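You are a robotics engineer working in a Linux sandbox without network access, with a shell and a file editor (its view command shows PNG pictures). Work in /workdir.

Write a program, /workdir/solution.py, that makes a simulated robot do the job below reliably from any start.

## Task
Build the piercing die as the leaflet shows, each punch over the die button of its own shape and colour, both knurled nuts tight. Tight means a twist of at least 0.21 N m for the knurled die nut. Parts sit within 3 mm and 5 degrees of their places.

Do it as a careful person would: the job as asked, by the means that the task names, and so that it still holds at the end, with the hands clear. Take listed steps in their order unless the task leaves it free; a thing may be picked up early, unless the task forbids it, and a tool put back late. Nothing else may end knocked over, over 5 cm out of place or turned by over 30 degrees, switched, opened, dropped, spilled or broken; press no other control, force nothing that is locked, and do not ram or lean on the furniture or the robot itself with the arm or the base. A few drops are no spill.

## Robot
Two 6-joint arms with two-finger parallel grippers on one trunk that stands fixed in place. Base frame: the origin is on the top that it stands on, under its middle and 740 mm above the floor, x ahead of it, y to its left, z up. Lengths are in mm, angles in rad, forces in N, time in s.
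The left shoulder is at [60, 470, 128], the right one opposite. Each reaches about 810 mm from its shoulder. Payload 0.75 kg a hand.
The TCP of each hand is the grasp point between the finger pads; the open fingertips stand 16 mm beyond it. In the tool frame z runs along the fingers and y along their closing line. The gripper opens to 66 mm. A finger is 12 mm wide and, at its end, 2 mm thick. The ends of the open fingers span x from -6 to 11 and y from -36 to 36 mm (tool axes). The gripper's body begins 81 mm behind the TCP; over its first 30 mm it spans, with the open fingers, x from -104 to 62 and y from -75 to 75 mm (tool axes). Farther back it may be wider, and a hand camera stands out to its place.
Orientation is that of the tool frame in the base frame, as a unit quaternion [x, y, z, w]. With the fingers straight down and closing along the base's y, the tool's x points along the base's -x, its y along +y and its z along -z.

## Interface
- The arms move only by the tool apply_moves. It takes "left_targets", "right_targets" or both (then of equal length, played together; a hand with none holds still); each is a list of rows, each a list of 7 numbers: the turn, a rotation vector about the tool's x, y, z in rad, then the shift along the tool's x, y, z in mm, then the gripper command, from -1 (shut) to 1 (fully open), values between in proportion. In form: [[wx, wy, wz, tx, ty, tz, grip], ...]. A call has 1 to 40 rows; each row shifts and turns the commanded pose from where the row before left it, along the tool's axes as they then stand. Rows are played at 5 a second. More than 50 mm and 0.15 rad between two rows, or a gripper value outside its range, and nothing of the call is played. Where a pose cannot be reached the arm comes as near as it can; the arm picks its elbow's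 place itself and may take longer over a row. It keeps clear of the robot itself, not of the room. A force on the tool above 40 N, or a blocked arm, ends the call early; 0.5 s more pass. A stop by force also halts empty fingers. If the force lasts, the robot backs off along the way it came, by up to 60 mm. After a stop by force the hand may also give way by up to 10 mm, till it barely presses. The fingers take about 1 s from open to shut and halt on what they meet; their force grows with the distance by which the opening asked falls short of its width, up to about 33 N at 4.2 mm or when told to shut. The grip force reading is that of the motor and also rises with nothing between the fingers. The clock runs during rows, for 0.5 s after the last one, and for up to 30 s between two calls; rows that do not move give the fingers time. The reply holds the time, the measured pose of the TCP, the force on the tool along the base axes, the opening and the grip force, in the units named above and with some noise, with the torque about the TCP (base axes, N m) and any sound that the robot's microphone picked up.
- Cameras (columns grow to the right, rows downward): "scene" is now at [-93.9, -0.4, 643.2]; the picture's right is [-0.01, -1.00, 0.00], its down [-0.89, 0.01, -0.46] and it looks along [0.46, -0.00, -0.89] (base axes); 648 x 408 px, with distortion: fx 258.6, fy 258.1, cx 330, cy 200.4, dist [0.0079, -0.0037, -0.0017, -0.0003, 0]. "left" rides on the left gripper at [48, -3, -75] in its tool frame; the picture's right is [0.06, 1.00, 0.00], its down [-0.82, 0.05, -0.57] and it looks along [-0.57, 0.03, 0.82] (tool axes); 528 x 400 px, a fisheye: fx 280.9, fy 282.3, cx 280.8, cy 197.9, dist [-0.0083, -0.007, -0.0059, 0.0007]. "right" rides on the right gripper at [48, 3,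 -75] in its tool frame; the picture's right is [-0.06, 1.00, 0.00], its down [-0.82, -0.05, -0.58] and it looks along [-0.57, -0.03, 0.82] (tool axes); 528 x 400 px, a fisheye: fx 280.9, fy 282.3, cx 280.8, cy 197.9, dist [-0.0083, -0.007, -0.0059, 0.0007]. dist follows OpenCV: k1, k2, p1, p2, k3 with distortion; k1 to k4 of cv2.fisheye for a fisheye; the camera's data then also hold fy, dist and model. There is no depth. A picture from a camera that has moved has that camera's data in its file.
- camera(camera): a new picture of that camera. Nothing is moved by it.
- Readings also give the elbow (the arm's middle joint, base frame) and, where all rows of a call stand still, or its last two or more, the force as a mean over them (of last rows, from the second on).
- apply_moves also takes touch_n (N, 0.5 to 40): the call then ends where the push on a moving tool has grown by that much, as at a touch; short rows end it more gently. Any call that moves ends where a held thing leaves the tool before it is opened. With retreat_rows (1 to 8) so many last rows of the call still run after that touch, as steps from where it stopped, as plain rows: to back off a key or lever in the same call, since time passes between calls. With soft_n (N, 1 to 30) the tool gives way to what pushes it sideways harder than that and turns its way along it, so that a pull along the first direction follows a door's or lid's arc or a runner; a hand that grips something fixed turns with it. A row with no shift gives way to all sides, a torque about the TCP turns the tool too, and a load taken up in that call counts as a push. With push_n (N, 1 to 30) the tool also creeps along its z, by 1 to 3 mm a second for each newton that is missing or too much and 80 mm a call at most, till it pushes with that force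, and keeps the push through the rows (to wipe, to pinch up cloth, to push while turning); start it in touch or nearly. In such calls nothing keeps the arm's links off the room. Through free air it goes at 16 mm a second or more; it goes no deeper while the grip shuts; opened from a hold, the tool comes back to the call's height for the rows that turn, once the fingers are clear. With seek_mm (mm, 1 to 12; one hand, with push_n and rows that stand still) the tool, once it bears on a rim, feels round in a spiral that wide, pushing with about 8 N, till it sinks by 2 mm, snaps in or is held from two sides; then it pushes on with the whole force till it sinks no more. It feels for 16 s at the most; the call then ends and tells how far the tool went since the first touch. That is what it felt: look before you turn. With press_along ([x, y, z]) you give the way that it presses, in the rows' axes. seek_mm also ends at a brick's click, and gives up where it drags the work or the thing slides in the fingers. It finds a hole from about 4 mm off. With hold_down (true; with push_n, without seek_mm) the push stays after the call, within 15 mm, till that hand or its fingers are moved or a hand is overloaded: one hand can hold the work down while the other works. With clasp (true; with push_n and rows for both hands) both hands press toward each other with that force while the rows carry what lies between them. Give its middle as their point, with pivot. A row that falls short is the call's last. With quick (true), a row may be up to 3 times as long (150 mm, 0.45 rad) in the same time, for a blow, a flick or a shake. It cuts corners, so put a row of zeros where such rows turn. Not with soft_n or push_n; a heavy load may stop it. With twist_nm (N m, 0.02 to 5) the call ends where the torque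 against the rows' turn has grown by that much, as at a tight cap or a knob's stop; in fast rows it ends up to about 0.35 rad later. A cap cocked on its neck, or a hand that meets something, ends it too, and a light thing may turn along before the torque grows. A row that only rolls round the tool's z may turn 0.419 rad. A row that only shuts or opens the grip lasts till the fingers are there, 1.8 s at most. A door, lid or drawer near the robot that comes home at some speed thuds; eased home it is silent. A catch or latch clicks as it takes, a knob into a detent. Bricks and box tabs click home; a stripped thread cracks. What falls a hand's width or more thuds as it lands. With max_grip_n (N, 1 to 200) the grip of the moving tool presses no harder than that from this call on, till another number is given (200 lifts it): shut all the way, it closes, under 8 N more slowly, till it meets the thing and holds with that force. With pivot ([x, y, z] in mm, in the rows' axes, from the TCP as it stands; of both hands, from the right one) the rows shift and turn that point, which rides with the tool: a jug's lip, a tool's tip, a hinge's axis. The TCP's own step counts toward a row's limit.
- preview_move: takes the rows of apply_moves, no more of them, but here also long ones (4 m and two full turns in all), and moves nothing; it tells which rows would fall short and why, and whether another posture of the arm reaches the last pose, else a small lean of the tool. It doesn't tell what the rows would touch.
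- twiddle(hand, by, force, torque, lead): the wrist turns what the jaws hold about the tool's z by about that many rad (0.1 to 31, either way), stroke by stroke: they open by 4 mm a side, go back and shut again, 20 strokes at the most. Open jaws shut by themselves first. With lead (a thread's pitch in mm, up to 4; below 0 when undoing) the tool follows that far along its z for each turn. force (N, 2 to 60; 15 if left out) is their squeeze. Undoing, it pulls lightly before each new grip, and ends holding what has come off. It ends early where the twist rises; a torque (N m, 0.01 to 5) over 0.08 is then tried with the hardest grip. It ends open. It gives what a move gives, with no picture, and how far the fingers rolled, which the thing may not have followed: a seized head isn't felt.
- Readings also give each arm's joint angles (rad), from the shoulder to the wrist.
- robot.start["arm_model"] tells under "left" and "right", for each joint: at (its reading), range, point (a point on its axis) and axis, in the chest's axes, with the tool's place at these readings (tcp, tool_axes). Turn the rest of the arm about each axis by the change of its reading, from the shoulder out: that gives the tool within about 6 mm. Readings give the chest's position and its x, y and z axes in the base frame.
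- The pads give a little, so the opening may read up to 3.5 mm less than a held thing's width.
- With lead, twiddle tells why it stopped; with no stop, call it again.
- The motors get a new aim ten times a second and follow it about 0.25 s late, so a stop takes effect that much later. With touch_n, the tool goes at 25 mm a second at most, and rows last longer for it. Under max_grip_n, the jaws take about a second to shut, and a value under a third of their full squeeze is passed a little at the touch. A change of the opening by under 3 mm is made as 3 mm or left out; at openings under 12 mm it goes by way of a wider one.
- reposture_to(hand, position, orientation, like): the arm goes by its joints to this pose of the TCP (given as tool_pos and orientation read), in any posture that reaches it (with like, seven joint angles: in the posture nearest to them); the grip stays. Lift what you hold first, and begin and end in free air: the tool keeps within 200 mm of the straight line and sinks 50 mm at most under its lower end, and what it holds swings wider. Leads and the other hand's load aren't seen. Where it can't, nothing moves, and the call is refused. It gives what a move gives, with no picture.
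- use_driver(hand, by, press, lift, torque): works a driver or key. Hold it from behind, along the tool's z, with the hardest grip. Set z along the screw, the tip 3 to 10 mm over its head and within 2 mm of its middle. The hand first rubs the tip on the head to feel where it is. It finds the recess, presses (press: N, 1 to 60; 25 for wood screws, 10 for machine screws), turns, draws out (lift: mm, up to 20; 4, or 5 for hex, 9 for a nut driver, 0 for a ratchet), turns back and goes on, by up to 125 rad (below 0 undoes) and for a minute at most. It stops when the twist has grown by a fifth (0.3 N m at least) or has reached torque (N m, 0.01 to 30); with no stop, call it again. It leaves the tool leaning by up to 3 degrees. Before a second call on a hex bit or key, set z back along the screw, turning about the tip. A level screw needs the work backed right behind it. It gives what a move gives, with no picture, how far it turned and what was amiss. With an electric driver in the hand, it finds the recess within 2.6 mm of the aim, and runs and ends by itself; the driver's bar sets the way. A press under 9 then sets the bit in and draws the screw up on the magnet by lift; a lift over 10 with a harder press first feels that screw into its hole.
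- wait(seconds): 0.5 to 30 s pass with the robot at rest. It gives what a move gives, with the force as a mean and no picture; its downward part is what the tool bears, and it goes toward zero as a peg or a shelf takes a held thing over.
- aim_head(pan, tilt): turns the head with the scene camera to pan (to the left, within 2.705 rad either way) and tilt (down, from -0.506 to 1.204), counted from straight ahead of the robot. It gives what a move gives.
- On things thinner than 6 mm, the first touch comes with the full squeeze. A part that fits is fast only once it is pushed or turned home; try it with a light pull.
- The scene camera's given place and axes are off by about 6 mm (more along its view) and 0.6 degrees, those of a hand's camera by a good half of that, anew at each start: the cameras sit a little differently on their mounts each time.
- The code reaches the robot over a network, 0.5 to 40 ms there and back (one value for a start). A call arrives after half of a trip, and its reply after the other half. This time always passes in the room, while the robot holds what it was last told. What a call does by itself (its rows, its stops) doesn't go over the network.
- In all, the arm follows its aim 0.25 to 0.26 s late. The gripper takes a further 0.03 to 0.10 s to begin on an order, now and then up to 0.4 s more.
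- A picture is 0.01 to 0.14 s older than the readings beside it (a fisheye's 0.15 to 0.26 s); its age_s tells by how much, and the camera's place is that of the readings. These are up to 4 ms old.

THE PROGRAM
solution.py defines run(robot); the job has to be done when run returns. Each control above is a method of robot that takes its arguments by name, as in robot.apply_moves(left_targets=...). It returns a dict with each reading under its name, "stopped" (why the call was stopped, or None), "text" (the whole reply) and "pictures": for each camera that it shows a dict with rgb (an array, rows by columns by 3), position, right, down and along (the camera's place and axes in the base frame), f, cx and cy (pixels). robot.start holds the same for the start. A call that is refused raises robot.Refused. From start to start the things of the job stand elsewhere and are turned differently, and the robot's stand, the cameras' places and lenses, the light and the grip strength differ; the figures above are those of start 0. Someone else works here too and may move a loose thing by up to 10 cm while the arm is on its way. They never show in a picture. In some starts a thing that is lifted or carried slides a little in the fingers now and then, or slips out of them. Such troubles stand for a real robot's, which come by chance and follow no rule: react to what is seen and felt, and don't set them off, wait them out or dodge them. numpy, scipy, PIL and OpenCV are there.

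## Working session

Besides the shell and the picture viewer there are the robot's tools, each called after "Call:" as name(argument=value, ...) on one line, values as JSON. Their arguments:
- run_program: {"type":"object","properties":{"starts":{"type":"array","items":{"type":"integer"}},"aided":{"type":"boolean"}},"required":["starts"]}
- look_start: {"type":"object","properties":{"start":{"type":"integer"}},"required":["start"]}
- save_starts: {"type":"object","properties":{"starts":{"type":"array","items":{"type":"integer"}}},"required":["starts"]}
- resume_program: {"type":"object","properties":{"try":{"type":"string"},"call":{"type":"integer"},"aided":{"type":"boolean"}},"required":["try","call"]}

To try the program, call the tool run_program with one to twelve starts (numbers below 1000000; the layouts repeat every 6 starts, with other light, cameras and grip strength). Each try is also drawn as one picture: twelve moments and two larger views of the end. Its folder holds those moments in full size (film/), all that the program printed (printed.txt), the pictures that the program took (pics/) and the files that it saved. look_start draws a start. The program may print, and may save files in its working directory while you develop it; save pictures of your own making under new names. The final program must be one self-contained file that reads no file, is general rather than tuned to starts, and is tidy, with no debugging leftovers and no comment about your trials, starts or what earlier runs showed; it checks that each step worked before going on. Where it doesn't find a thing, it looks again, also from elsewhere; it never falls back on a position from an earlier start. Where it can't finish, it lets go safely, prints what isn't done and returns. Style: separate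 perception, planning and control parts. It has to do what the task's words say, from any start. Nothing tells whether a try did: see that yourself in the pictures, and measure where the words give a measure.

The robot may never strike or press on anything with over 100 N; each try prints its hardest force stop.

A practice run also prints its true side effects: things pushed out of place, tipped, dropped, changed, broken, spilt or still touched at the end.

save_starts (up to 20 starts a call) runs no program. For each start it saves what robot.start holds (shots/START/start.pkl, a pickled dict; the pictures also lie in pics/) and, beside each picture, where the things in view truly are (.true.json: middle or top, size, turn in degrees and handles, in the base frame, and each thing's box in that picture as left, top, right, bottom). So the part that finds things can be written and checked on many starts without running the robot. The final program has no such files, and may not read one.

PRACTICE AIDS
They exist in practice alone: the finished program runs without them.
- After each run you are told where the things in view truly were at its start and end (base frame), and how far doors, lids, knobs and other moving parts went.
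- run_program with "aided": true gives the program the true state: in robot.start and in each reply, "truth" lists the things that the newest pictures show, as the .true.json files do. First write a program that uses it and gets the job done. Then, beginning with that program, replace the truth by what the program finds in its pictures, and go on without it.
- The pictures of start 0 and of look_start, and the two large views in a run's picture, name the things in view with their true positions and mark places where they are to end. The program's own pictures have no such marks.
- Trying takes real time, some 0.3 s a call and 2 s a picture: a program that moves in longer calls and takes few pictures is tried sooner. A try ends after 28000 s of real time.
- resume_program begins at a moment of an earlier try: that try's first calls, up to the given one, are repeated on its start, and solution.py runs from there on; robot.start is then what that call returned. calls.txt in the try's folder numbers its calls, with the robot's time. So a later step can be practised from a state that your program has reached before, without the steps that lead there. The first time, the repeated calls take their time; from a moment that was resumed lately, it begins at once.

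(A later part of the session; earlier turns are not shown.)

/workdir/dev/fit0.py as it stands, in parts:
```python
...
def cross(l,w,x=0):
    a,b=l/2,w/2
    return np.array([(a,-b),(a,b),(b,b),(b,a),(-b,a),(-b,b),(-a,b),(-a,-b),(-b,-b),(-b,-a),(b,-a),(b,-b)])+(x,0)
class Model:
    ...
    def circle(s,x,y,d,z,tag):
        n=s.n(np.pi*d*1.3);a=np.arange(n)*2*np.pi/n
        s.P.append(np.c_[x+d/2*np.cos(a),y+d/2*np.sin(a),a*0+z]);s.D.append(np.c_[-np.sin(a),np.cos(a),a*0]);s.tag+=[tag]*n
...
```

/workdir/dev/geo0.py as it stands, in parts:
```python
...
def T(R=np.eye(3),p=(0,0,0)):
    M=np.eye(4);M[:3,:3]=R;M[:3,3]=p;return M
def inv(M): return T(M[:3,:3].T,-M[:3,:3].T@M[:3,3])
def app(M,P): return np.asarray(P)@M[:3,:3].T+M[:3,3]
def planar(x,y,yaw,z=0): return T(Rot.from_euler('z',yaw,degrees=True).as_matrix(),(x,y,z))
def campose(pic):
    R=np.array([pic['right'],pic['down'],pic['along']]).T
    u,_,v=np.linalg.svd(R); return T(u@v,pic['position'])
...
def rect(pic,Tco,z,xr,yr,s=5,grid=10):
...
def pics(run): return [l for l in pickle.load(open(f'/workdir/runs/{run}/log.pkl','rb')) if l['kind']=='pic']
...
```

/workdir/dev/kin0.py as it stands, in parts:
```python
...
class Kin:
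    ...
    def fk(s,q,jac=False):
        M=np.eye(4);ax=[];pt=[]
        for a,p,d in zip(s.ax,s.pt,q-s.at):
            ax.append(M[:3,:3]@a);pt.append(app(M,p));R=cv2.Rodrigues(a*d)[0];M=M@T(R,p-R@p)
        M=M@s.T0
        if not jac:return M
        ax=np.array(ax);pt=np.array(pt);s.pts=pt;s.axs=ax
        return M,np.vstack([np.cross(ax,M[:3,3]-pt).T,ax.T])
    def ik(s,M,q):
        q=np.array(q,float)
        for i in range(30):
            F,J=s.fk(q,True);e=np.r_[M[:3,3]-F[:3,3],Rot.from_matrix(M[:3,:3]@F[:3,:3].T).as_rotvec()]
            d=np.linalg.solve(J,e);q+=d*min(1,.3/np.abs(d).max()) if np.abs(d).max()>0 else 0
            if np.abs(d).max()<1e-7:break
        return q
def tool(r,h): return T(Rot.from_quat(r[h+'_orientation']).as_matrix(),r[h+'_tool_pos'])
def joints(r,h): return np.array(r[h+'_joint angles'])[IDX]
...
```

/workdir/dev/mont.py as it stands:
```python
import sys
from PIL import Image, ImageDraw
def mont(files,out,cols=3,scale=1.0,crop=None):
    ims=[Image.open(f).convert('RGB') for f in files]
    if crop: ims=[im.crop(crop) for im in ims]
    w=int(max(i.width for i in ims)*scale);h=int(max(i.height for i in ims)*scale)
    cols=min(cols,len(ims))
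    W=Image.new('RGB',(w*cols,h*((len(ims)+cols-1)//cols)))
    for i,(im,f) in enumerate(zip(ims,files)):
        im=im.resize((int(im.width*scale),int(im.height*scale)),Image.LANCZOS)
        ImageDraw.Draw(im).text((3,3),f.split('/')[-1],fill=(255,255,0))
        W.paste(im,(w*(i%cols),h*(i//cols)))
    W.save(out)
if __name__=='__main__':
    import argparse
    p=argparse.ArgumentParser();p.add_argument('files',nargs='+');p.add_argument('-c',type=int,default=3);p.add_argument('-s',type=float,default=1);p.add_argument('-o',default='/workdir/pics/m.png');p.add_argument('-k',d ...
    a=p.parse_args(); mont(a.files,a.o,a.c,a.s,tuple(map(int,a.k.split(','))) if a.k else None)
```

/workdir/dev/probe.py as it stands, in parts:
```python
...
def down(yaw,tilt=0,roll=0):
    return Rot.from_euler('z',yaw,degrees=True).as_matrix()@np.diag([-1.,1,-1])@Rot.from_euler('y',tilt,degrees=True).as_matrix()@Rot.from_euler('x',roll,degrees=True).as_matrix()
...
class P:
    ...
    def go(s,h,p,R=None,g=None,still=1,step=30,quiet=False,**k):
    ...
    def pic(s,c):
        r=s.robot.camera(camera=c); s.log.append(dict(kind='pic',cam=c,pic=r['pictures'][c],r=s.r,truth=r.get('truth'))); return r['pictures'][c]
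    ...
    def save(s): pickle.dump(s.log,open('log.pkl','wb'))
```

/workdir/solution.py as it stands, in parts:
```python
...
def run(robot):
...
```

```bash
cd /workdir/dev; cat > cal2.py <<'EOF'
from kin0 import *
from scipy.optimize import least_squares
def se3(x): return T(Rot.from_rotvec(x[3:]).as_matrix(),x[:3])
def log6(M): return np.r_[M[:3,3],Rot.from_matrix(M[:3,:3]).as_rotvec()]
def grav(K,q):
    M,J=K.fk(q,True);P=K.pts;A=K.axs
    ms=[(2,.9,P[1]*.3+P[2]*.7),(3,.5,(P[2]+P[3])/2),(4,.4,(P[3]+P[4])/2),(6,.8,app(M,(-10,0,-110)))]
    tau=np.zeros(6)
    for n,m,c in ms:
        for j in range(n): tau[j]+=A[j]@np.cross((c-P[j])*1e-3,(0,0,-9.81*m))
    return tau
for run,y0,yaw0 in(('005_start0',50,90),('005_start4',50,-90)):
    st,out,_=pickle.load(open(f'cal_{run}.pkl','rb'));K={h:Kin(st,h) for h in('left','right')}
    prev={}
    for o in out:
        h=o['h'];o['qq']=K[h].ik(o['tool'],o['j']);o['g']=grav(K[h],o['qq']);o['mount']=inv(o['tool'])@o['cam']
        o['dir']=np.sign(o['qq']-prev.get(h,o['qq']));prev[h]=o['qq']
    mount={h:np.median([o['mount'] for o in out if o['h']==h],0) for h in K}
    O=[o for o in out if o['q']>.75 and o['ramp'] is None]
    for name,use in(('off+mount',(1,0,0,0)),('+flex',(1,1,0,0)),('+flex+back',(1,1,1,0)),('+flex+base',(1,1,0,1))):
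        def res(x,O=O):
            D=planar(x[0],x[1],x[2],x[3]);r=[]
            for o in O:
                y=x[4:].reshape(2,5,6)[int(o['h']=='right')]
                q=o['qq']+y[0]+use[1]*y[1]*o['g']+use[2]*y[2]*o['dir']
                C=se3(y[4]*use[3])@K[o['h']].fk(q)@mount[o['h']]@se3(y[3])
                e=log6(inv(D)@C@o['Tco']);r.append(e*(1,1,1,180/np.pi*3,180/np.pi*3,180/np.pi*3))
            return np.array(r)
        sig=np.tile(np.r_[[.05]*6,[.03]*6,[.02]*6,[3]*3,[.01]*3,[5]*3,[.02]*3],2)
        s=least_squares(lambda x:np.r_[res(x).ravel(),.3*x[4:]/sig],np.r_[150,y0,yaw0,22,np.zeros(60)],loss='cauchy',f_scale=.7,x_scale=np.r_[1,1,1,1,sig],max_nfev=25)
        r=res(s.x);print(run,name,s.x[:4],'med',np.median(np.abs(r),0),'p90',np.percentile(np.abs(r),90,0))
        for y in s.x[4:].reshape(2,5,6): print('    off',y[0]*1e3,'flex',y[1]*1e3,'back',y[2]*1e3,'mount',y[3,:3],np.degrees(y[3,3:]), ('base',y[4,:3],np.degrees(y[4,3:])) if use[3] else '')
    for h in K:
        print(h,'ramp: cmd-read (mrad), read, then die residual')
        R=[o for o in out if o['ramp'] is not None and o['h']==h]
        if run.endswith('4') and h=='right' or run.endswith('0') and h=='left':
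            for o,e in zip(R,res(s.x,R)): print(np.round((o['ramp']-o['qq'])*1e3).astype(int),np.round((o['qq']-R[0]['qq'])*1e3).astype(int),e.round(1))
EOF
time python3 cal2.py
```

```text
005_start0 off+mount [146.28  51.5   89.6   19.99] med [0.17 0.14 0.27 0.33 0.25 0.17] p90 [0.43 0.39 0.58 0.74 0.65 0.5 ]
    off [  4.49  -0.81   8.46 -29.87 -29.05  -2.51] flex [-0. -0. -0. -0.  0. -0.] back [-0. -0.  0.  0. -0. -0.] mount [ 0.19 -0.48 10.25] [ 0.25 -0.07 -0.05] 
    off [-27.3   -4.4    9.08  55.67 -10.22  -3.96] flex [-0. -0. -0. -0.  0. -0.] back [-0. -0.  0.  0. -0.  0.] mount [-0.51 -2.46 -1.76] [-0.2  -0.43 -0.28] 
005_start0 +flex [145.77  51.16  89.58  23.1 ] med [0.19 0.14 0.23 0.35 0.17 0.18] p90 [0.42 0.38 0.5  0.73 0.6  0.51]
    off [  5.81  -0.65  29.12 -29.83 -25.76  -1.76] flex [-0.   -0.   -6.47 -8.34 -6.15 -0.01] back [ 0. -0. -0.  0. -0. -0.] mount [0.23 0.6  8.38] [ 0.26 -0.07 -0.05] 
    off [-26.27 -11.74 -23.18  55.93  -9.94  -2.57] flex [ -0.     0.63   8.92 -11.41 -15.76  -3.75] back [-0.  0.  0.  0. -0.  0.] mount [-0.41 -0.93 -3.89] [-0.11 -0.45 -0.29] 
005_start0 +flex+back [146.28  50.85  89.57  22.75] med [0.2  0.16 0.23 0.33 0.15 0.17] p90 [0.44 0.38 0.51 0.72 0.58 0.55]
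    off [  4.87   1.4   30.52 -29.98 -27.25  -2.94] flex [  0.    -0.05  -6.94 -10.17  -6.76  -0.48] back [-0.35 -0.23 -0.04 -0.32  0.21 -0.15] mount [0.27 0.74 8.19] [ 0.28 -0.07 -0.05] 
    off [-27.39 -14.67 -30.61  55.79  -9.08  -3.36] flex [  0.     0.87  10.9   -9.64 -14.69  -3.45] back [ 0.15  0.11  0.31 -0.11  0.09 -0.02] mount [-0.43 -1.37 -3.27] [-0.13 -0.45 -0.3 ] 
005_start0 +flex+base [149.81  50.14  89.75  22.03] med [0.17 0.15 0.15 0.33 0.24 0.18] p90 [0.49 0.49 0.42 0.76 0.53 0.52]
    off [ -2.95   1.23  22.24 -21.93 -22.26   4.88] flex [ -0.     0.18  -4.47 -17.64 -12.69  -0.03] back [ 0. -0.  0.  0. -0. -0.] mount [0.55 1.34 7.35] [ 0.26 -0.08 -0.09] ('base', array([ 1.96, -0.76, -2.12]), array([-0.26, -0.56, -0.86]))
    off [-32.73  -7.61 -15.79  59.12 -11.46  -2.98] flex [ 0.    0.55  6.75 -5.26 -6.74 -0.4 ] back [ 0. -0.  0.  0. -0.  0.] mount [-0.49 -1.95 -2.42] [-0.16 -0.41 -0.28] ('base', array([ 2.21, -2.38,  1.44]), array([ 0.02, -0.25,  0.52]))
left ramp: cmd-read (mrad), read, then die residual
[ 0 13 -4 10  1 -1] [0 0 0 0 0 0] [-0.  -0.1 -0.1 -0.6 -0.3  0. ]
[ -4  12  -3  14   3 -11] [ 6  7  1 -1  1 13] [ 0.3 -0.2 -0.5 -0.6 -0.7  0. ]
[-1 10  1  9  3 -7] [ 6 13  1  7  4 12] [ 0.  -0.1 -0.4 -0.4 -0.3 -0.2]
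[-3 13  2 12  8 -7] [11 17  3  7  2 15] [-0.2 -0.2 -0.2  0.2  0.1 -0.4]
[-3 12  6 11  4 -4] [12 23  2 12  9 16] [-0.  -0.1 -0.2 -0.1 -0.2 -0.6]
[ 0 10  8  7  5 -1] [12 31  3 18 12 16] [ 0.  -0.  -0.1  0.4 -0.2 -0.5]
[-3 15  6 12  8 -4] [18 32  8 17 11 21] [-0.  -0.2  0.1 -0.1 -0.1 -0.4]
[-1 15  3 10  7 -2] [19 37 14 22 15 23] [ 0.5 -0.3 -0.3 -0.3 -1.  -0.1]
[-4  9  0  8  3 -6] [19 37 15 21 16 24] [ 0.2 -0.5  0.1 -0.2  0.  -0.4]
[-6  1  0  8 -1 -8] [19 40 12 18 18 22] [-0.5 -0.4 -1.3  4.9 -4.6 -0.4]
[-6 -3 -6  6  0 -9] [15 38 14 17 13 21] [-0.1 -0.2 -0.2 -0.2 -0.  -0.5]
[ -7  -8  -6   8  -1 -11] [14 38 11 11 11 19] [ 0.  -0.3 -0.1 -0.2  0.2 -0.6]
[ -6 -14  -5   9   1 -11] [10 38  7  7  6 17] [-0.6 -0.4  0.4  0.  -0.  -0.2]
[ -4 -20  -6   6  -1 -10] [ 6 38  5  7  5 13] [-0.2 -0.1 -0.1 -0.  -0.2 -0.2]
[ -4 -20  -7   6   0  -4] [ 4 33  3  4  1  3] [-0.1 -0.2 -0.2 -0.4  0.  -0.3]
[ -5 -20  -5   6  -5  -6] [ 2 27 -3  1  3  2] [-0.2 -0.2  0.1 -0.1 -0.4 -0.3]
[ -3 -17  -9   4  -3  -7] [-2 18 -2  0 -2  0] [ 0.  -0.1  0.1 -0.6 -0.3  0.1]
[ -4 -21  -7   4  -4 -10] [-4 17 -7 -4 -5 -1] [ 0.1 -0.1 -0.1 -0.4 -0.3 -0.2]
[ -3 -22  -3   3  -7  -3] [ -8  12 -14  -6  -4 -11] [-0.4 -1.   0.5 -1.2 -0.1 -0. ]
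[ -4 -20  -5   6  -2  -6] [ -9   5 -15 -12 -13 -11] [-0.5 -1.  -0.1 -1.3 -0.  -0.2]
[ -3 -16  -7   4  -1  -8] [-12  -5 -16 -13 -17 -12] [-0.1 -0.3 -0.1 -0.9 -0.4 -0.1]
[ -2 -18  -6   2  -3  -2] [-16  -8 -20 -14 -18 -21] [-0.2 -0.3  0.8 -0.5  0.3  0. ]
[ -2 -17  -9   4   0  -3] [-18 -15 -20 -19 -24 -23] [-0.1 -0.6  0.4 -0.9  0.1 -0.1]
[ -4 -16  -9   5   0  -6] [-19 -22 -23 -23 -27 -23] [-0.3  0.1  0.4 -0.6  0.2 -0.1]
[ -2 -11  -5   8   3  -3] [-19 -22 -24 -23 -27 -23] [ 0.   0.2  0.3 -0.4  0.  -0.1]
[ 0 -6 -2  7  4  1] [-18 -21 -24 -19 -25 -23] [ 0.  -0.2 -0.1 -0.7 -0.1 -0.3]
[0 1 0 8 8 3] [-15 -22 -23 -17 -26 -23] [-0.3 -0.1  0.1 -0.4  0.2 -0.5]
[-1  6  3 11  6 -8] [-11 -21 -23 -16 -21  -8] [-0.4 -0.   0.  -0.7 -0.   0.3]
[-2 13  2  6  8 -4] [ -8 -23 -19  -8 -20  -9] [-0.1  0.5  0.1 -0.3  0.4 -0.4]
[-2 17  3 10  7 -4] [ -6 -21 -17 -10 -15  -6] [-0.3 -0.3  0.1 -1.   0.  -0.4]
[ 1 18 -1  7 10 -2] [ -6 -17  -9  -3 -15  -5] [-0.1  0.1 -0.2 -0.6 -0.1 -0.2]
[-1 19 -4 10  9  0] [ -2 -12  -3  -4 -12  -4] [ 0.5 -0.2 -0.7 -0.3 -0.7 -0.4]
right ramp: cmd-read (mrad), read, then die residual
005_start4 off+mount [154.85  50.99 -89.61  20.67] med [0.16 0.15 0.22 0.44 0.28 0.17] p90 [0.35 0.32 0.46 1.2  0.65 0.45]
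    off [ 10.07  12.03   3.05 -54.94  35.35 -57.38] flex [-0. -0. -0. -0.  0. -0.] back [-0.  0. -0. -0.  0. -0.] mount [-0.5  -2.08 -0.32] [0.06 0.24 0.33] 
    off [ 7.5   2.75 -4.7  -2.97 12.25 -3.21] flex [ 0. -0.  0. -0.  0. -0.] back [ 0. -0.  0.  0. -0.  0.] mount [ 1.53  2.66 -2.79] [0.21 0.34 0.17] 
005_start4 +flex [150.02  50.03 -89.64  21.92] med [0.28 0.36 0.25 0.58 0.35 0.91] p90 [0.8  0.76 0.71 1.57 1.11 1.66]
    off [ 25.05   6.81   0.35 -55.81  38.83 -35.84] flex [ 0.    0.81  0.6  -1.01 -0.81  0.01] back [ 0.  0.  0. -0.  0. -0.] mount [ 0.14 -0.97 -0.91] [0.17 0.08 0.15] 
    off [17.45 -8.77 -0.49 -2.61 22.35  6.56] flex [-0.    0.48 -1.58  3.72  1.16 -0.01] back [-0.  0.  0. -0. -0.  0.] mount [ 1.6   0.27 -0.52] [0.11 0.27 0.15] 
005_start4 +flex+back [150.    50.03 -89.57  21.91] med [0.19 0.2  0.17 0.61 0.26 0.21] p90 [0.54 0.45 0.43 1.48 0.75 0.56]
    off [ 20.82  14.11   3.18 -52.35  36.77 -47.71] flex [ 0.   -0.45 -0.03 -2.36 -1.55  0.01] back [0.01 0.15 0.26 0.14 0.57 0.17] mount [-0.16 -1.41 -1.08] [0.1  0.16 0.26] 
    off [ 16.2  -10.83  -0.81  -2.32  21.63   3.8 ] flex [ 0.    0.66 -1.16  5.58  1.81 -0.03] back [ 0.37  0.18  0.18 -0.5  -1.06 -0.81] mount [ 2.    0.74 -0.5 ] [0.13 0.32 0.16] 
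005_start4 +flex+base [150.03  50.03 -89.65  21.96] med [0.15 0.21 0.19 0.55 0.28 0.2 ] p90 [0.38 0.41 0.45 1.34 0.7  0.42]
    off [ 18.67   6.45   5.86 -48.38  30.29 -46.26] flex [ 0.    0.01  1.82 -3.69 -3.71  0.01] back [-0. -0.  0. -0. -0.  0.] mount [-0.18 -1.67 -0.75] [0.09 0.19 0.27] ('base', array([ 0.15, -0.53,  0.19]), array([ 0.18, -0.35, -0.27]))
    off [ 15.82 -12.03   0.49  -3.2   12.28   1.23] flex [ 0.    0.49  0.25  8.39  3.01 -0.02] back [ 0.  0. -0. -0. -0. -0.] mount [ 1.64  0.79 -0.52] [0.12 0.32 0.17] ('base', array([-0.89, -0.16,  0.9 ]), array([-0.31,  0.07, -0.25]))
left ramp: cmd-read (mrad), read, then die residual
right ramp: cmd-read (mrad), read, then die residual
[ -2   0 -14  19   5  -4] [0 0 0 0 0 0] [ 0.2 -0.  -0.4  1.6  0.4  0.4]
[ -1  -3 -10  15   4  -4] [ 2  8 -1  7  5  3] [-0.1 -0.3  0.   2.1  0.8  0.2]
[-2 -4 -5 18  0 -4] [ 5 16 -3  7 11  6] [ 0.2 -0.2 -0.2  2.3  0.4  0.2]
[ 0 -4 -1 15  3 -1] [ 6 21 -4 13 12  6] [ 0.6 -0.  -1.2  1.9 -0.1  0.2]
[-2  0 -3 18  5 -3] [11 23  1 13 13 11] [ 0.2  0.  -0.7  1.7  0.4  0. ]
[ 0 -1 -2 15  6  1] [11 29  3 19 15 11] [ 0.3 -0.1 -0.5  1.   0.4  0.2]
[-3  3 -9 20 12 -2] [16 31 14 18 12 17] [ 1.1 -0.3 -0.6  0.9  0.5  0.2]
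[-1 -1 -5 17  5  3] [16 41 12 23 22 16] [ 0.  -0.1  0.2  0.6  0.4  0.2]
[-3 -7 -8 14  2 -1] [16 41 12 23 22 16] [-0.  -0.1  0.1  0.5  0.4  0.3]
[ -6 -11  -9  15   0  -5] [16 40 10 19 21 17] [-0.4 -0.   0.8  0.5  1.1  0.1]
[ -8 -18  -1  17  -5  -6] [16 41 -1 14 23 15] [-0.1  0.1  0.3  0.4  0.6  0.5]
[ -9 -23  -4  17  -7 -10] [15 40 -1 11 21 15] [-0.2  0.3  0.4  0.7  0.8  0.2]
[ -6 -28  -4  16  -8  -8] [ 9 40 -4  9 19 10] [0.1 0.8 0.1 1.4 0.7 0. ]
[ -9 -36   0  15 -12  -9] [  9  42 -11   7  20   8] [0.3 0.4 0.2 1.5 0.4 0.3]
[ -7 -41   0  12  -7  -9] [  6  41 -14   7  12   5] [-0.   0.1  0.1  1.7  0.3  0.1]
[ -5 -46  -4   9  -5  -7] [  1  40 -13   7   8   0] [-0.   0.   0.3  2.1  0.6  0.2]
[ -7 -48  -7  15  -4  -8] [  0  37 -13  -3   3  -2] [-0.3  0.1  0.3  1.   0.7  0.5]
[ -7 -49  -5  13  -7  -9] [ -2  33 -18  -4   3  -4] [-0.2 -0.1  0.3  0.9  0.5  0.4]
[ -7 -49  -5  18  -9 -10] [ -5  27 -22 -12   2  -6] [-0.1  0.5  0.4  1.3  0.5  0.4]
[ -8 -47  -7  15  -7  -3] [ -7  19 -23 -12  -4 -17] [-0.  -0.1  0.   1.   0.5  0.6]
[ -6 -50  -3  11 -10  -2] [-11  16 -30 -11  -3 -21] [-1.1  0.1  1.2  1.3  1.   0.5]
[ -9 -44  -7  17  -2  -8] [-10   5 -29 -20 -15 -18] [-0.7 -0.1  0.7  1.5  1.1  0.1]
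[ -8 -45  -8  13  -3  -5] [-14   0 -32 -19 -17 -24] [-0.5 -0.4  0.1  1.6  0.8  0.3]
[ -9 -48  -9  16  -6  -7] [-15  -3 -33 -26 -17 -24] [-0.2 -0.3 -0.2  1.1  0.3  0.2]
[ -6 -40  -8  15   1  -1] [-16  -5 -32 -21 -21 -28] [-0.2 -0.5 -0.2  1.1  0.5  0.4]
[ -3 -37  -4  14   3  -4] [-16  -3 -33 -18 -19 -22] [-0.3 -0.6 -0.1  1.1  0.1  0. ]
[ -1 -30  -2  17  -4   1] [-16  -3 -32 -17  -9 -24] [-0.1 -0.8 -0.1  1.1  0.5  0.7]
[ -1 -24   0  20   0   2] [-13  -4 -30 -17 -10 -21] [-0.4 -0.7 -0.2  1.   0.5  0.4]
[  0 -19   5  15  -1   2] [-12  -3 -32  -9  -6 -18] [ 0.  -0.6  0.   1.1  0.4  0.1]
[ -1 -13  -6  21   5   0] [ -8  -4 -18 -11  -9 -13] [-0.   0.1 -0.3  1.4  0.6  0.2]
[-1 -6 -7 14  4  2] [ -6  -5 -14  -1  -5 -12] [ 0.3 -1.8 -0.1  0.2  0.5  0.3]
[ 0 -4  1 18  0  2] [ -4  -2 -18  -3   2  -9] [-0.  -0.2  0.1  0.1  0.4  0.2]
real	1m51.438s
user	1m58.703s
sys	0m0.318s
```

```bash
cd /workdir; cat > solution.py <<'EOF'
import sys; sys.path.insert(0,'/workdir/dev')
from probe import *
from kin0 import *
def run(robot):
    p=P(robot); P.show=lambda s,h:None
    try:
        p.go('left',(300,380,260),down(0)); p.go('right',(300,-380,260),down(0))
        for h,s in (('left',1),('right',-1)):
            p.go(h,(180,s*120,200),down(-45*s))
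            p.go(h,(140,s*10,90),down(0))
            for g in (1,.5,0,-.4,-.8,1):
                p.go(h,(140,s*10,90),g=g,still=6); p.pic(h); p.log[-1]['tag']='finger'
            if h=='left':
                p.go(h,(150,30,120),down(-90)); p0=np.array([150,30,120.])
                for ax in range(3):
                    for a in list(range(1,17))+list(range(15,-1,-1)):
                        p.go(h,p0+np.eye(3)[ax]*a*(1.5 if ax==2 else .6),still=0); p.log[-1]['tag']=f'step{ax}'
            p.go(h,(200,s*200,230),down(-45*s))
        p.go('left',(250,60,120),down(0))
        p.go('right',(250,-110,130),down(90,-50),still=2);p.pic('right')
        p.go('left',(250,60,120),down(-90),still=2);p.pic('right')
        p.go('left',(250,60,120),down(-180),still=2);p.pic('right')
        p.go('left',(250,60,120),down(-90),still=2)
        p.go('left',(250,60,120),down(0),still=2)
        p.go('left',(250,60,120),down(80),g=-.3,still=5);p.pic('right')
    finally: p.save()
EOF
```

```text
(no output)
```

Call:
run_program(starts=[3])

```text
start 3: the program ran to its end; ended at 138 s after 140 calls; force stops 0; side effects: none; picture: runs/006_start3/film.png
truly, at the start (base frame, mm): die pillar middle [230.0, 355.0, 56.0], turned -90.0 degrees; die pillar middle [230.0, 317.0, 56.0], turned -90.0 degrees; round die button middle [58.0, 159.0, 10.0], turned -92.0 degrees; diamond die button middle [170.0, 209.0, 10.0], turned -110.0 degrees; cross die button middle [183.0, 268.0, 10.0], turned -85.0 degrees; bronze stripper middle [-21.0, 260.0, 5.0], turned -89.0 degrees; pillar spring middle [104.0, 166.0, 23.0], turned -75.0 degrees; pillar spring middle [71.0, 78.0, 23.0], turned -91.0 degrees; punch plate middle [147.0, -282.0, 23.0], turned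 -89.0 degrees; round piercing punch middle [230.0, 235.0, 30.0], turned -90.0 degrees; diamond piercing punch middle [230.0, 193.0, 30.0], turned -90.0 degrees; cross piercing punch middle [230.0, 277.0, 30.0], turned -90.0 degrees; top shoe middle [277.0, -211.0, 17.0], turned -76.0 degrees; knurled die nut middle [45.0, -101.0, 10.0], turned 76.0 degrees; knurled die nut middle [62.0, -266.0, 10.0], turned 110.0 degrees; screw carton middle [545.0, 460.0, 30.0], turned -85.0 degrees
truly, at the end (base frame, mm): die pillar middle [230.0, 355.0, 56.0], turned -90.0 degrees; die pillar middle [230.0, 317.0, 56.0], turned -90.0 degrees; round die button middle [58.0, 159.0, 10.0], turned -92.0 degrees; diamond die button middle [170.0, 209.0, 10.0], turned -110.0 degrees; cross die button middle [183.0, 268.0, 10.0], turned -85.0 degrees; bronze stripper middle [-21.0, 260.0, 5.0], turned -89.0 degrees; pillar spring middle [104.0, 166.0, 23.0], turned -75.0 degrees; pillar spring middle [71.0, 78.0, 23.0], turned -91.0 degrees; punch plate middle [147.0, -282.0, 23.0], turned -89.0 degrees; round piercing punch middle [230.0, 235.0, 30.0], turned -90.0 degrees; diamond piercing punch middle [230.0, 193.0, 30.0], turned -90.0 degrees; cross piercing punch middle [230.0, 277.0, 30.0], turned -90.0 degrees; top shoe middle [277.0, -211.0, 17.0], turned -76.0 degrees; knurled die nut middle [45.0, -101.0, 10.0], turned 76.0 degrees; knurled die nut middle [62.0, -266.0, 10.0], turned 110.0 degrees; leaflet middle [474.0, 19.0, 133.0], turned -86.0 degrees
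```

```bash
cd /workdir; cat runs/006_start3/printed.txt; python3 dev/mont.py $(ls runs/006_start3/pics/*_right.png | tail -4) -c 2 -s 1.5; cd dev; python3 -c "
from kin0 import *
L=pickle.load(open('/workdir/runs/006_start3/log.pkl','rb'));K=Kin(L[0]['r'],'left')
for t in ('step0','step1','step2'):
    S=[l for l in L if l.get('tag')==t];print(t)
    for l in S:
        q=joints(l['r'],'left');qc=K.ik(T(*l['cmd']),q)
        print((l['cmd'][1]-(150,30,120)).round(1),(np.array(l['r']['left_tool_pos'])-(150,30,120)).round(1),((q-joints(S[0]['r'],'left'))*1e3).round().astype(int),((qc-q)*1e3).round().astype(int))
print([l['r'][l['cam']+'_finger_gap'] for l in L if l.get('tag')=='finger'])
" | sed 's/  */ /g'
```

```text
step0
[0.6 0. 0. ] [ 0.6 -1.4 -15.6] [0 0 0 0 0 0] [ -6 -39 6 12 -1 -12]
[1.2 0. 0. ] [ 0.7 -0.9 -15.7] [-2 0 0 0 0 0] [ -6 -38 6 12 0 -13]
[1.8 0. 0. ] [ 1.1 -0.8 -15.4] [-2 0 0 0 0 -2] [ -7 -38 5 12 0 -12]
[2.4 0. 0. ] [ 1.6 -0.6 -15.6] [-4 0 1 0 0 -2] [ -6 -37 4 12 0 -14]
[3. 0. 0.] [ 2.6 0. -15.4] [-6 0 1 0 2 -5] [ -6 -37 3 12 -2 -12]
[3.6 0. 0. ] [ 2.7 0.1 -15.4] [-6 0 1 0 2 -5] [ -7 -37 2 12 -1 -13]
[4.2 0. 0. ] [ 3.8 0.2 -15.6] [-9 0 1 0 2 -7] [ -5 -36 2 12 -1 -13]
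[4.8 0. 0. ] [ 3.8 0.2 -15.6] [-9 0 1 0 2 -7] [ -6 -36 1 12 -1 -14]
[5.4 0. 0. ] [ 4.9 0.5 -15.6] [-11 0 1 0 2 -10] [ -6 -35 0 12 -1 -12]
[6. 0. 0.] [ 5.6 0.5 -15.4] [-13 0 1 0 2 -12] [ -5 -35 0 12 -1 -12]
[6.6 0. 0. ] [ 6.5 0.8 -15.6] [-14 0 1 0 2 -14] [ -5 -34 -1 12 0 -11]
[7.2 0. 0. ] [ 6.5 0.8 -15.6] [-14 0 1 0 4 -14] [ -7 -34 -2 12 -2 -12]
[7.8 0. 0. ] [ 7.3 1. -15.4] [-16 0 1 0 2 -16] [ -6 -34 -2 12 0 -11]
[8.4 0. 0. ] [ 8. 1.4 -15.3] [-18 0 1 0 2 -17] [ -5 -33 -3 12 0 -12]
[9. 0. 0.] [ 8.8 1.7 -15.3] [-20 0 1 0 4 -19] [ -5 -33 -4 12 -1 -11]
[9.6 0. 0. ] [ 9.5 1.9 -15.5] [-21 0 1 0 4 -21] [ -5 -32 -4 12 -1 -10]
[9. 0. 0.] [ 9.5 1.9 -15.5] [-21 0 1 0 4 -21] [ -4 -33 -4 12 -1 -9]
[8.4 0. 0. ] [ 9.5 1.9 -15.5] [-21 0 1 0 4 -21] [ -2 -33 -3 12 -2 -8]
[7.8 0. 0. ] [ 9.5 1.9 -15.5] [-21 0 1 0 4 -21] [ -1 -34 -2 12 -2 -6]
[7.2 0. 0. ] [ 9.5 1.9 -15.5] [-21 0 1 0 4 -21] [ 0 -34 -2 12 -2 -5]
[6.6 0. 0. ] [ 8.8 1.9 -15.3] [-20 0 1 0 4 -21] [ 1 -34 -1 12 -2 -4]
[6. 0. 0.] [ 8.4 1.7 -15.5] [-18 0 1 0 4 -19] [ 0 -35 0 12 -3 -5]
[5.4 0. 0. ] [ 7.6 1.7 -15.4] [-16 0 1 0 4 -17] [ -1 -35 0 12 -3 -5]
[4.8 0. 0. ] [ 6.9 1.5 -15.5] [-16 0 1 0 4 -16] [ 1 -36 1 12 -3 -5]
[4.2 0. 0. ] [ 6.4 1.3 -15.5] [-14 0 1 0 4 -14] [ 0 -36 2 12 -3 -6]
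[3.6 0. 0. ] [ 5.7 0.9 -15.4] [-13 0 1 0 4 -14] [ 0 -37 2 12 -3 -4]
[3. 0. 0.] [ 5.2 1.1 -15.2] [-13 0 1 0 4 -12] [ 1 -37 3 12 -4 -5]
[2.4 0. 0. ] [ 4.8 0.8 -15.2] [-11 0 1 0 4 -10] [ 1 -37 4 12 -4 -6]
[1.8 0. 0. ] [ 3.9 0.5 -15.3] [-9 0 1 0 4 -9] [ 0 -38 4 12 -4 -5]
[1.2 0. 0. ] [ 3. 0.5 -15.6] [-7 0 1 0 4 -7] [ -1 -38 5 12 -4 -6]
[0.6 0. 0. ] [ 2.6 0.3 -15.6] [-6 0 1 0 4 -7] [ 0 -39 5 12 -5 -5]
[0. 0. 0.] [ 2.3 0.5 -14.9] [-6 -2 1 0 4 -5] [ 1 -37 6 12 -5 -6]
step1
[0. 0.6 0. ] [ 2.2 0.7 -14.6] [0 0 0 0 0 0] [ 1 -39 9 12 -6 -6]
[0. 1.2 0. ] [ 1.8 2.1 -14.9] [ 0 -5 7 0 0 0] [ 0 -36 5 12 -7 -6]
[0. 1.8 0. ] [ 1.8 2.2 -14.9] [ 0 -5 7 0 0 0] [ 0 -38 8 12 -8 -6]
[0. 2.4 0. ] [ 1.6 2.9 -15.4] [ 0 -7 13 0 -2 0] [ 0 -38 5 12 -7 -7]
[0. 3. 0.] [ 1.2 3.6 -15.3] [ 2 -8 16 0 -4 0] [ -2 -39 5 12 -6 -7]
[0. 3.6 0. ] [ 1.2 4.3 -15.3] [ 2 -12 20 0 -6 0] [ -3 -37 4 12 -5 -7]
[0. 4.2 0. ] [ 1.1 4.7 -15.1] [ 2 -14 21 0 -6 0] [ -3 -37 6 12 -6 -7]
[0. 4.8 0. ] [ 1.1 5. -14.8] [ 2 -15 23 0 -6 0] [ -3 -38 7 12 -7 -8]
[0. 5.4 0. ] [ 1.1 5. -14.7] [ 2 -15 23 0 -6 0] [ -3 -40 10 12 -8 -8]
[0. 6. 0.] [ 1. 5.4 -14.4] [ 2 -17 25 0 -6 0] [ -4 -40 11 12 -9 -8]
[0. 6.6 0. ] [ 0.7 6.8 -14.2] [ 2 -21 30 0 -7 0] [ -4 -37 9 12 -9 -9]
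[0. 7.2 0. ] [ 0.7 6.8 -14.3] [ 2 -21 30 0 -7 0] [ -4 -39 12 12 -10 -9]
[0. 7.8 0. ] [ 0.6 7.7 -14.8] [ 2 -22 35 0 -11 0] [ -5 -40 10 12 -7 -9]
[0. 8.4 0. ] [ 0.5 8.1 -14.4] [ 2 -24 37 0 -11 0] [ -5 -40 11 12 -8 -9]
[0. 9. 0.] [ 0.4 8.8 -15. ] [ 2 -26 42 0 -13 0] [ -5 -40 9 12 -7 -10]
[0. 9.6 0. ] [ 0.3 9.1 -14.6] [ 2 -28 42 0 -13 0] [ -5 -40 11 12 -8 -10]
[0. 9. 0.] [ 0.3 9.1 -14.6] [ 2 -28 42 0 -13 0] [ -5 -38 9 12 -7 -10]
[0. 8.4 0. ] [ 0.3 9.1 -14.6] [ 2 -28 44 0 -13 0] [ -5 -36 4 12 -6 -9]
[0. 7.8 0. ] [ 0.3 9.1 -14.6] [ 2 -28 44 0 -13 0] [ -5 -34 1 12 -5 -9]
[0. 7.2 0. ] [ 0.3 9.1 -14.6] [ 2 -28 44 0 -13 0] [ -4 -32 -2 12 -4 -9]
[0. 6.6 0. ] [ 0.3 9.1 -14.6] [ 2 -28 44 0 -13 0] [ -4 -30 -5 12 -3 -9]
[0. 6. 0.] [ 0.3 9.1 -14.6] [ 2 -28 44 0 -13 0] [ -4 -29 -8 12 -2 -8]
[0. 5.4 0. ] [ 0.4 8.3 -14.1] [ 2 -28 40 0 -13 0] [ -3 -27 -7 12 -1 -8]
[0. 4.8 0. ] [ 0.4 8.3 -14.1] [ 2 -28 40 0 -13 0] [ -3 -25 -10 12 0 -8]
[0. 4.2 0. ] [ 0.8 7.7 -13.3] [ 2 -28 37 0 -13 0] [ -3 -23 -10 12 1 -7]
[0. 3.6 0. ] [ 0.8 6.7 -12.1] [ 2 -28 34 0 -13 0] [ -3 -21 -10 12 2 -7]
[0. 3. 0.] [ 0.9 6.6 -11.7] [ 2 -28 32 0 -11 0] [ -2 -19 -11 12 1 -7]
[0. 2.4 0. ] [ 1.3 5.2 -9.9] [ 0 -28 27 0 -9 0] [ 0 -17 -9 12 0 -7]
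[0. 1.8 0. ] [ 1.3 5.1 -9.8] [ 0 -28 25 0 -9 0] [ 0 -15 -10 12 1 -6]
[0. 1.2 0. ] [ 1.2 4.1 -8.4] [ 2 -28 20 0 -7 0] [ -2 -13 -8 12 0 -6]
[0. 0.6 0. ] [ 1.2 4. -8.3] [ 2 -28 20 0 -7 0] [ -1 -11 -11 12 1 -6]
[0. 0. 0.] [ 1.4 2.8 -6.6] [ 2 -28 16 0 -6 0] [ -1 -9 -10 12 1 -6]
step2
[0. 0. 1.5] [ 1.6 2.6 -5.6] [0 0 0 0 0 0] [ -1 -10 -8 12 2 -6]
[0. 0. 3.] [ 1.5 3.3 -5.2] [ 0 0 -2 0 5 0] [ -1 -11 -10 12 1 -6]
[0. 0. 4.5] [ 1.5 2.6 -3.3] [ 0 0 -7 0 10 0] [ -1 -13 -8 12 1 -6]
[0. 0. 6.] [ 1.5 2.4 -2.3] [ 0 0 -12 0 16 0] [ -1 -14 -6 12 -1 -6]
[0. 0. 7.5] [ 1.6 3.2 -1.8] [ 0 0 -12 0 19 0] [ -1 -15 -10 12 1 -6]
[0. 0. 9.] [ 1.6 2.8 -1. ] [ 0 0 -16 0 23 0] [ -1 -16 -9 12 1 -6]
[ 0. 0. 10.5] [1.6 2.2 1.2] [ 0 0 -23 0 30 0] [ -1 -17 -6 12 -1 -6]
[ 0. 0. 12.] [1.5 2.6 1.6] [ 0 0 -25 0 33 0] [ -1 -18 -7 12 0 -6]
[ 0. 0. 13.5] [1.7 2. 3. ] [ 0 0 -30 0 38 0] [ -1 -19 -6 12 0 -6]
[ 0. 0. 15.] [1.7 2.4 3.5] [ 0 0 -32 0 42 0] [ -1 -20 -7 12 1 -6]
[ 0. 0. 16.5] [1.7 3. 4.2] [ 0 0 -33 0 47 0] [ -1 -21 -10 12 0 -6]
[ 0. 0. 18.] [1.4 3. 4.8] [ 0 0 -35 0 51 0] [ -1 -22 -11 12 1 -6]
[ 0. 0. 19.5] [1.5 2.7 6.1] [ 0 0 -40 0 56 0] [ -1 -23 -10 12 0 -6]
[ 0. 0. 21.] [1.5 2. 8.2] [ 0 0 -47 0 61 0] [ -1 -24 -7 12 0 -6]
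[ 0. 0. 22.5] [1.6 2.1 8.8] [ 0 0 -49 0 64 0] [ -1 -25 -9 12 2 -6]
[ 0. 0. 24.] [1.6 2.1 9.5] [ 0 0 -53 0 68 0] [ -1 -26 -8 12 2 -6]
[ 0. 0. 22.5] [1.6 2.1 9.6] [ 0 0 -53 0 68 0] [ -1 -25 -5 12 -2 -6]
[ 0. 0. 21.] [1.7 1.7 9.5] [ 0 0 -53 0 66 0] [ -1 -24 -1 12 -5 -6]
[ 0. 0. 19.5] [1.8 1.3 9.7] [ 0 0 -53 0 64 0] [ -1 -23 3 12 -8 -6]
[ 0. 0. 18.] [2. 0.2 9.6] [ 0 0 -53 0 58 0] [ -1 -22 7 12 -6 -6]
[ 0. 0. 16.5] [ 2.1 -0.1 9.3] [ 0 0 -51 0 56 0] [ -1 -21 8 12 -9 -6]
[ 0. 0. 15.] [ 2. -0.4 8.6] [ 0 0 -49 0 51 0] [ -1 -20 10 12 -8 -6]
[ 0. 0. 13.5] [ 1.8 -0.6 7.9] [ 0 0 -46 0 45 0] [ -1 -19 10 12 -7 -6]
[ 0. 0. 12.] [1.6 0.3 5.5] [ 0 0 -39 0 40 0] [ -1 -18 7 12 -7 -6]
[ 0. 0. 10.5] [1.8 0.2 4.5] [ 0 0 -35 0 35 0] [ -1 -17 6 12 -6 -6]
[0. 0. 9.] [ 1.8 -0.1 4.3] [ 0 0 -33 0 33 0] [ -1 -16 8 12 -9 -6]
[0. 0. 7.5] [1.5 0.5 2.6] [ 0 0 -28 0 28 2] [ -1 -15 6 12 -8 -8]
[0. 0. 6.] [1.4 0.2 1.5] [ 0 0 -25 0 23 2] [ -1 -14 7 12 -8 -8]
[0. 0. 4.5] [1.5 0.2 0.6] [ 0 0 -21 0 17 2] [ -1 -13 6 12 -6 -8]
[0. 0. 3.] [ 1.6 -0.1 -0.4] [ 0 0 -18 0 12 2] [ -1 -11 6 12 -6 -8]
[0. 0. 1.5] [ 1.4 0.3 -1.7] [ 0 0 -12 0 9 2] [ -1 -10 4 12 -7 -8]
[0. 0. 0.] [ 1.6 -0.1 -2.2] [ 0 0 -11 0 3 2] [-1 -9 6 12 -6 -8]
[66.0, 50.1, 33.0, 20.0, 6.0, 66.0, 66.0, 50.1, 33.0, 20.0, 6.0, 65.8]
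```

View /workdir/pics/m.png

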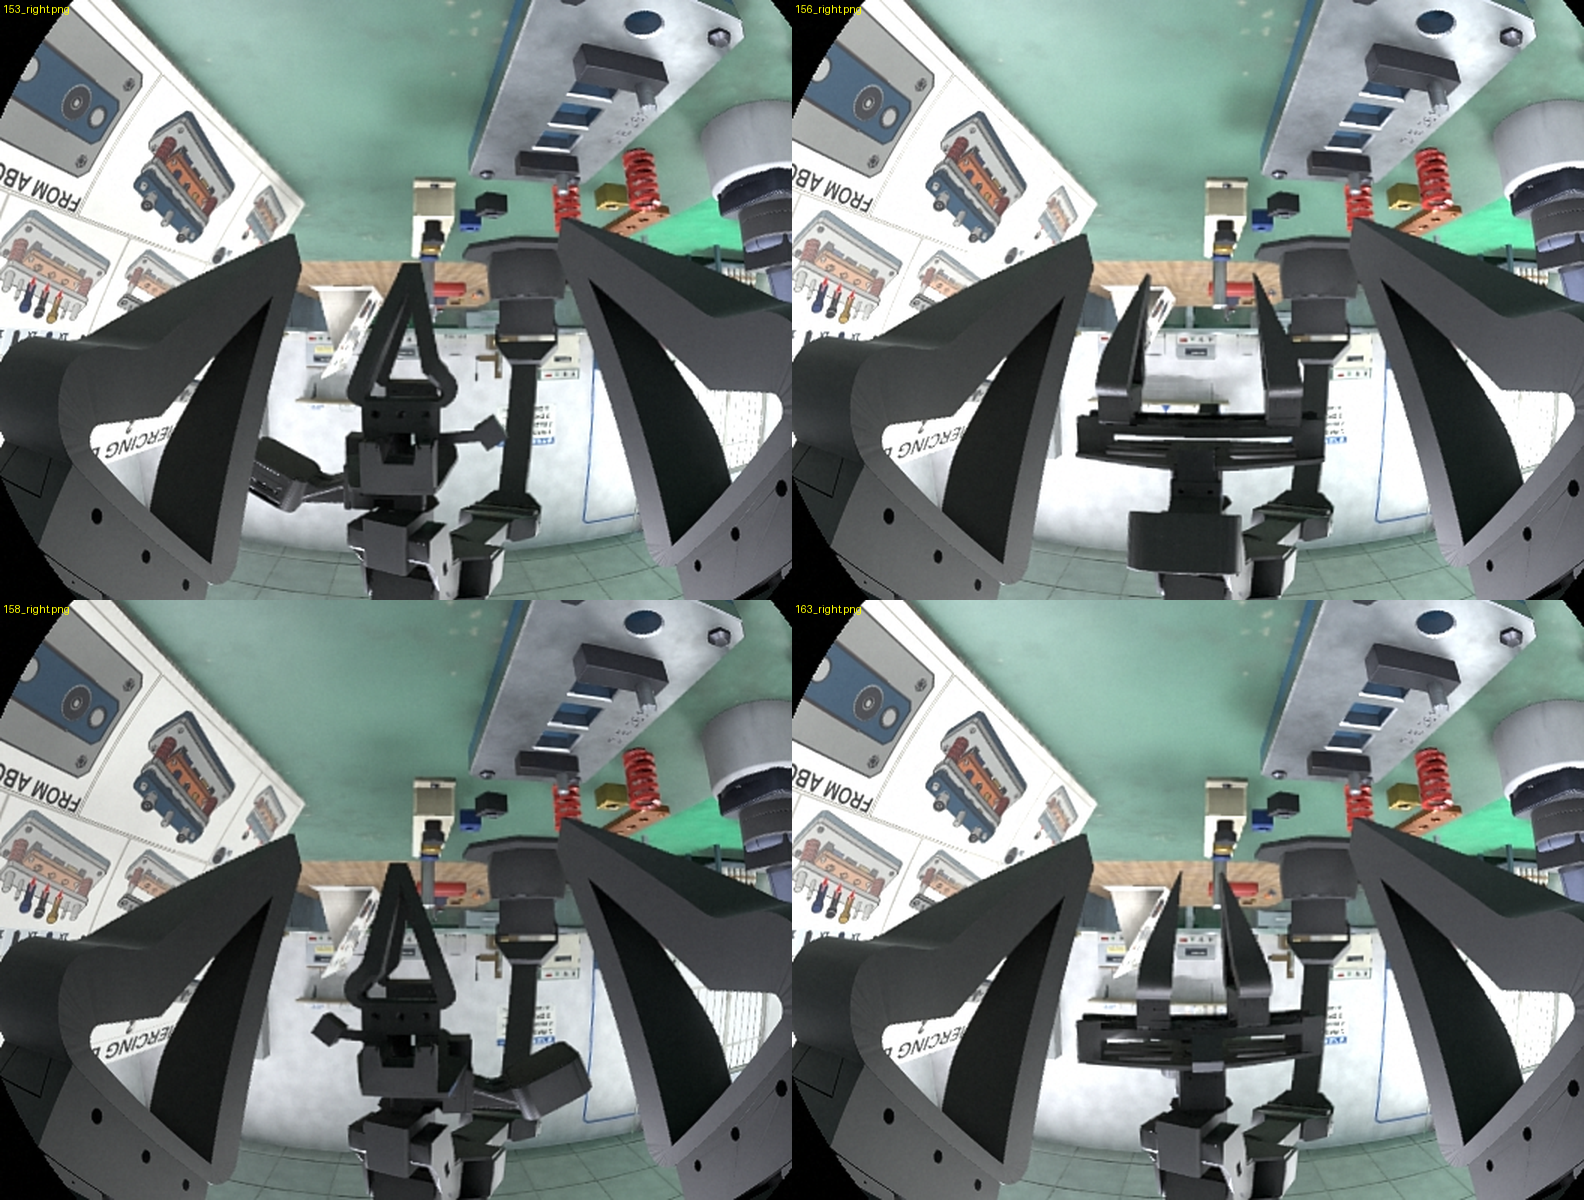

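```bash
cd /workdir/dev; python3 -c "
from geo0 import *
L=[l for l in pics('006_start3') if l.get('tag')=='finger']
ims=[]
for l in L[:6:2]+L[6:12:2]:
    g=(l['pic']['rgb']/255.)**.6*255; im=cv2.resize(g.astype(np.uint8)[100:400,120:440],None,fx=1.65,fy=1.65,interpolation=cv2.INTER_CUBIC)
    for x in range(120,440,20):
        for y in range(100,400,20): cv2.circle(im,(int((x-119.5)*1.65),int((y-99.5)*1.65)),2 if x%100==0 and y%100==0 else 1,(255,0,0),-1)
    ims.append(im)
save(np.vstack([np.hstack(ims[:3]),np.hstack(ims[3:])]))
L=pics('006_start3')[-4:]
from kin0 import *
ims=[]
for l,ax in ((L[0],0),(L[1],1)):
    p=l['pic'];M=inv(campose(p))@tool(l['r'],'left')@T(np.array([[1,0,0],[0,0,-1],[0,1,0.]]) if ax==0 else np.array([[0,0,1],[1,0,0],[0,1,0.]]))@T(p=(0,-60,0))
    ims.append(rect(p,M,0,120,100,3))
save(np.hstack(ims),'/workdir/pics/m2.png')
"
```

```text
(no output)
```

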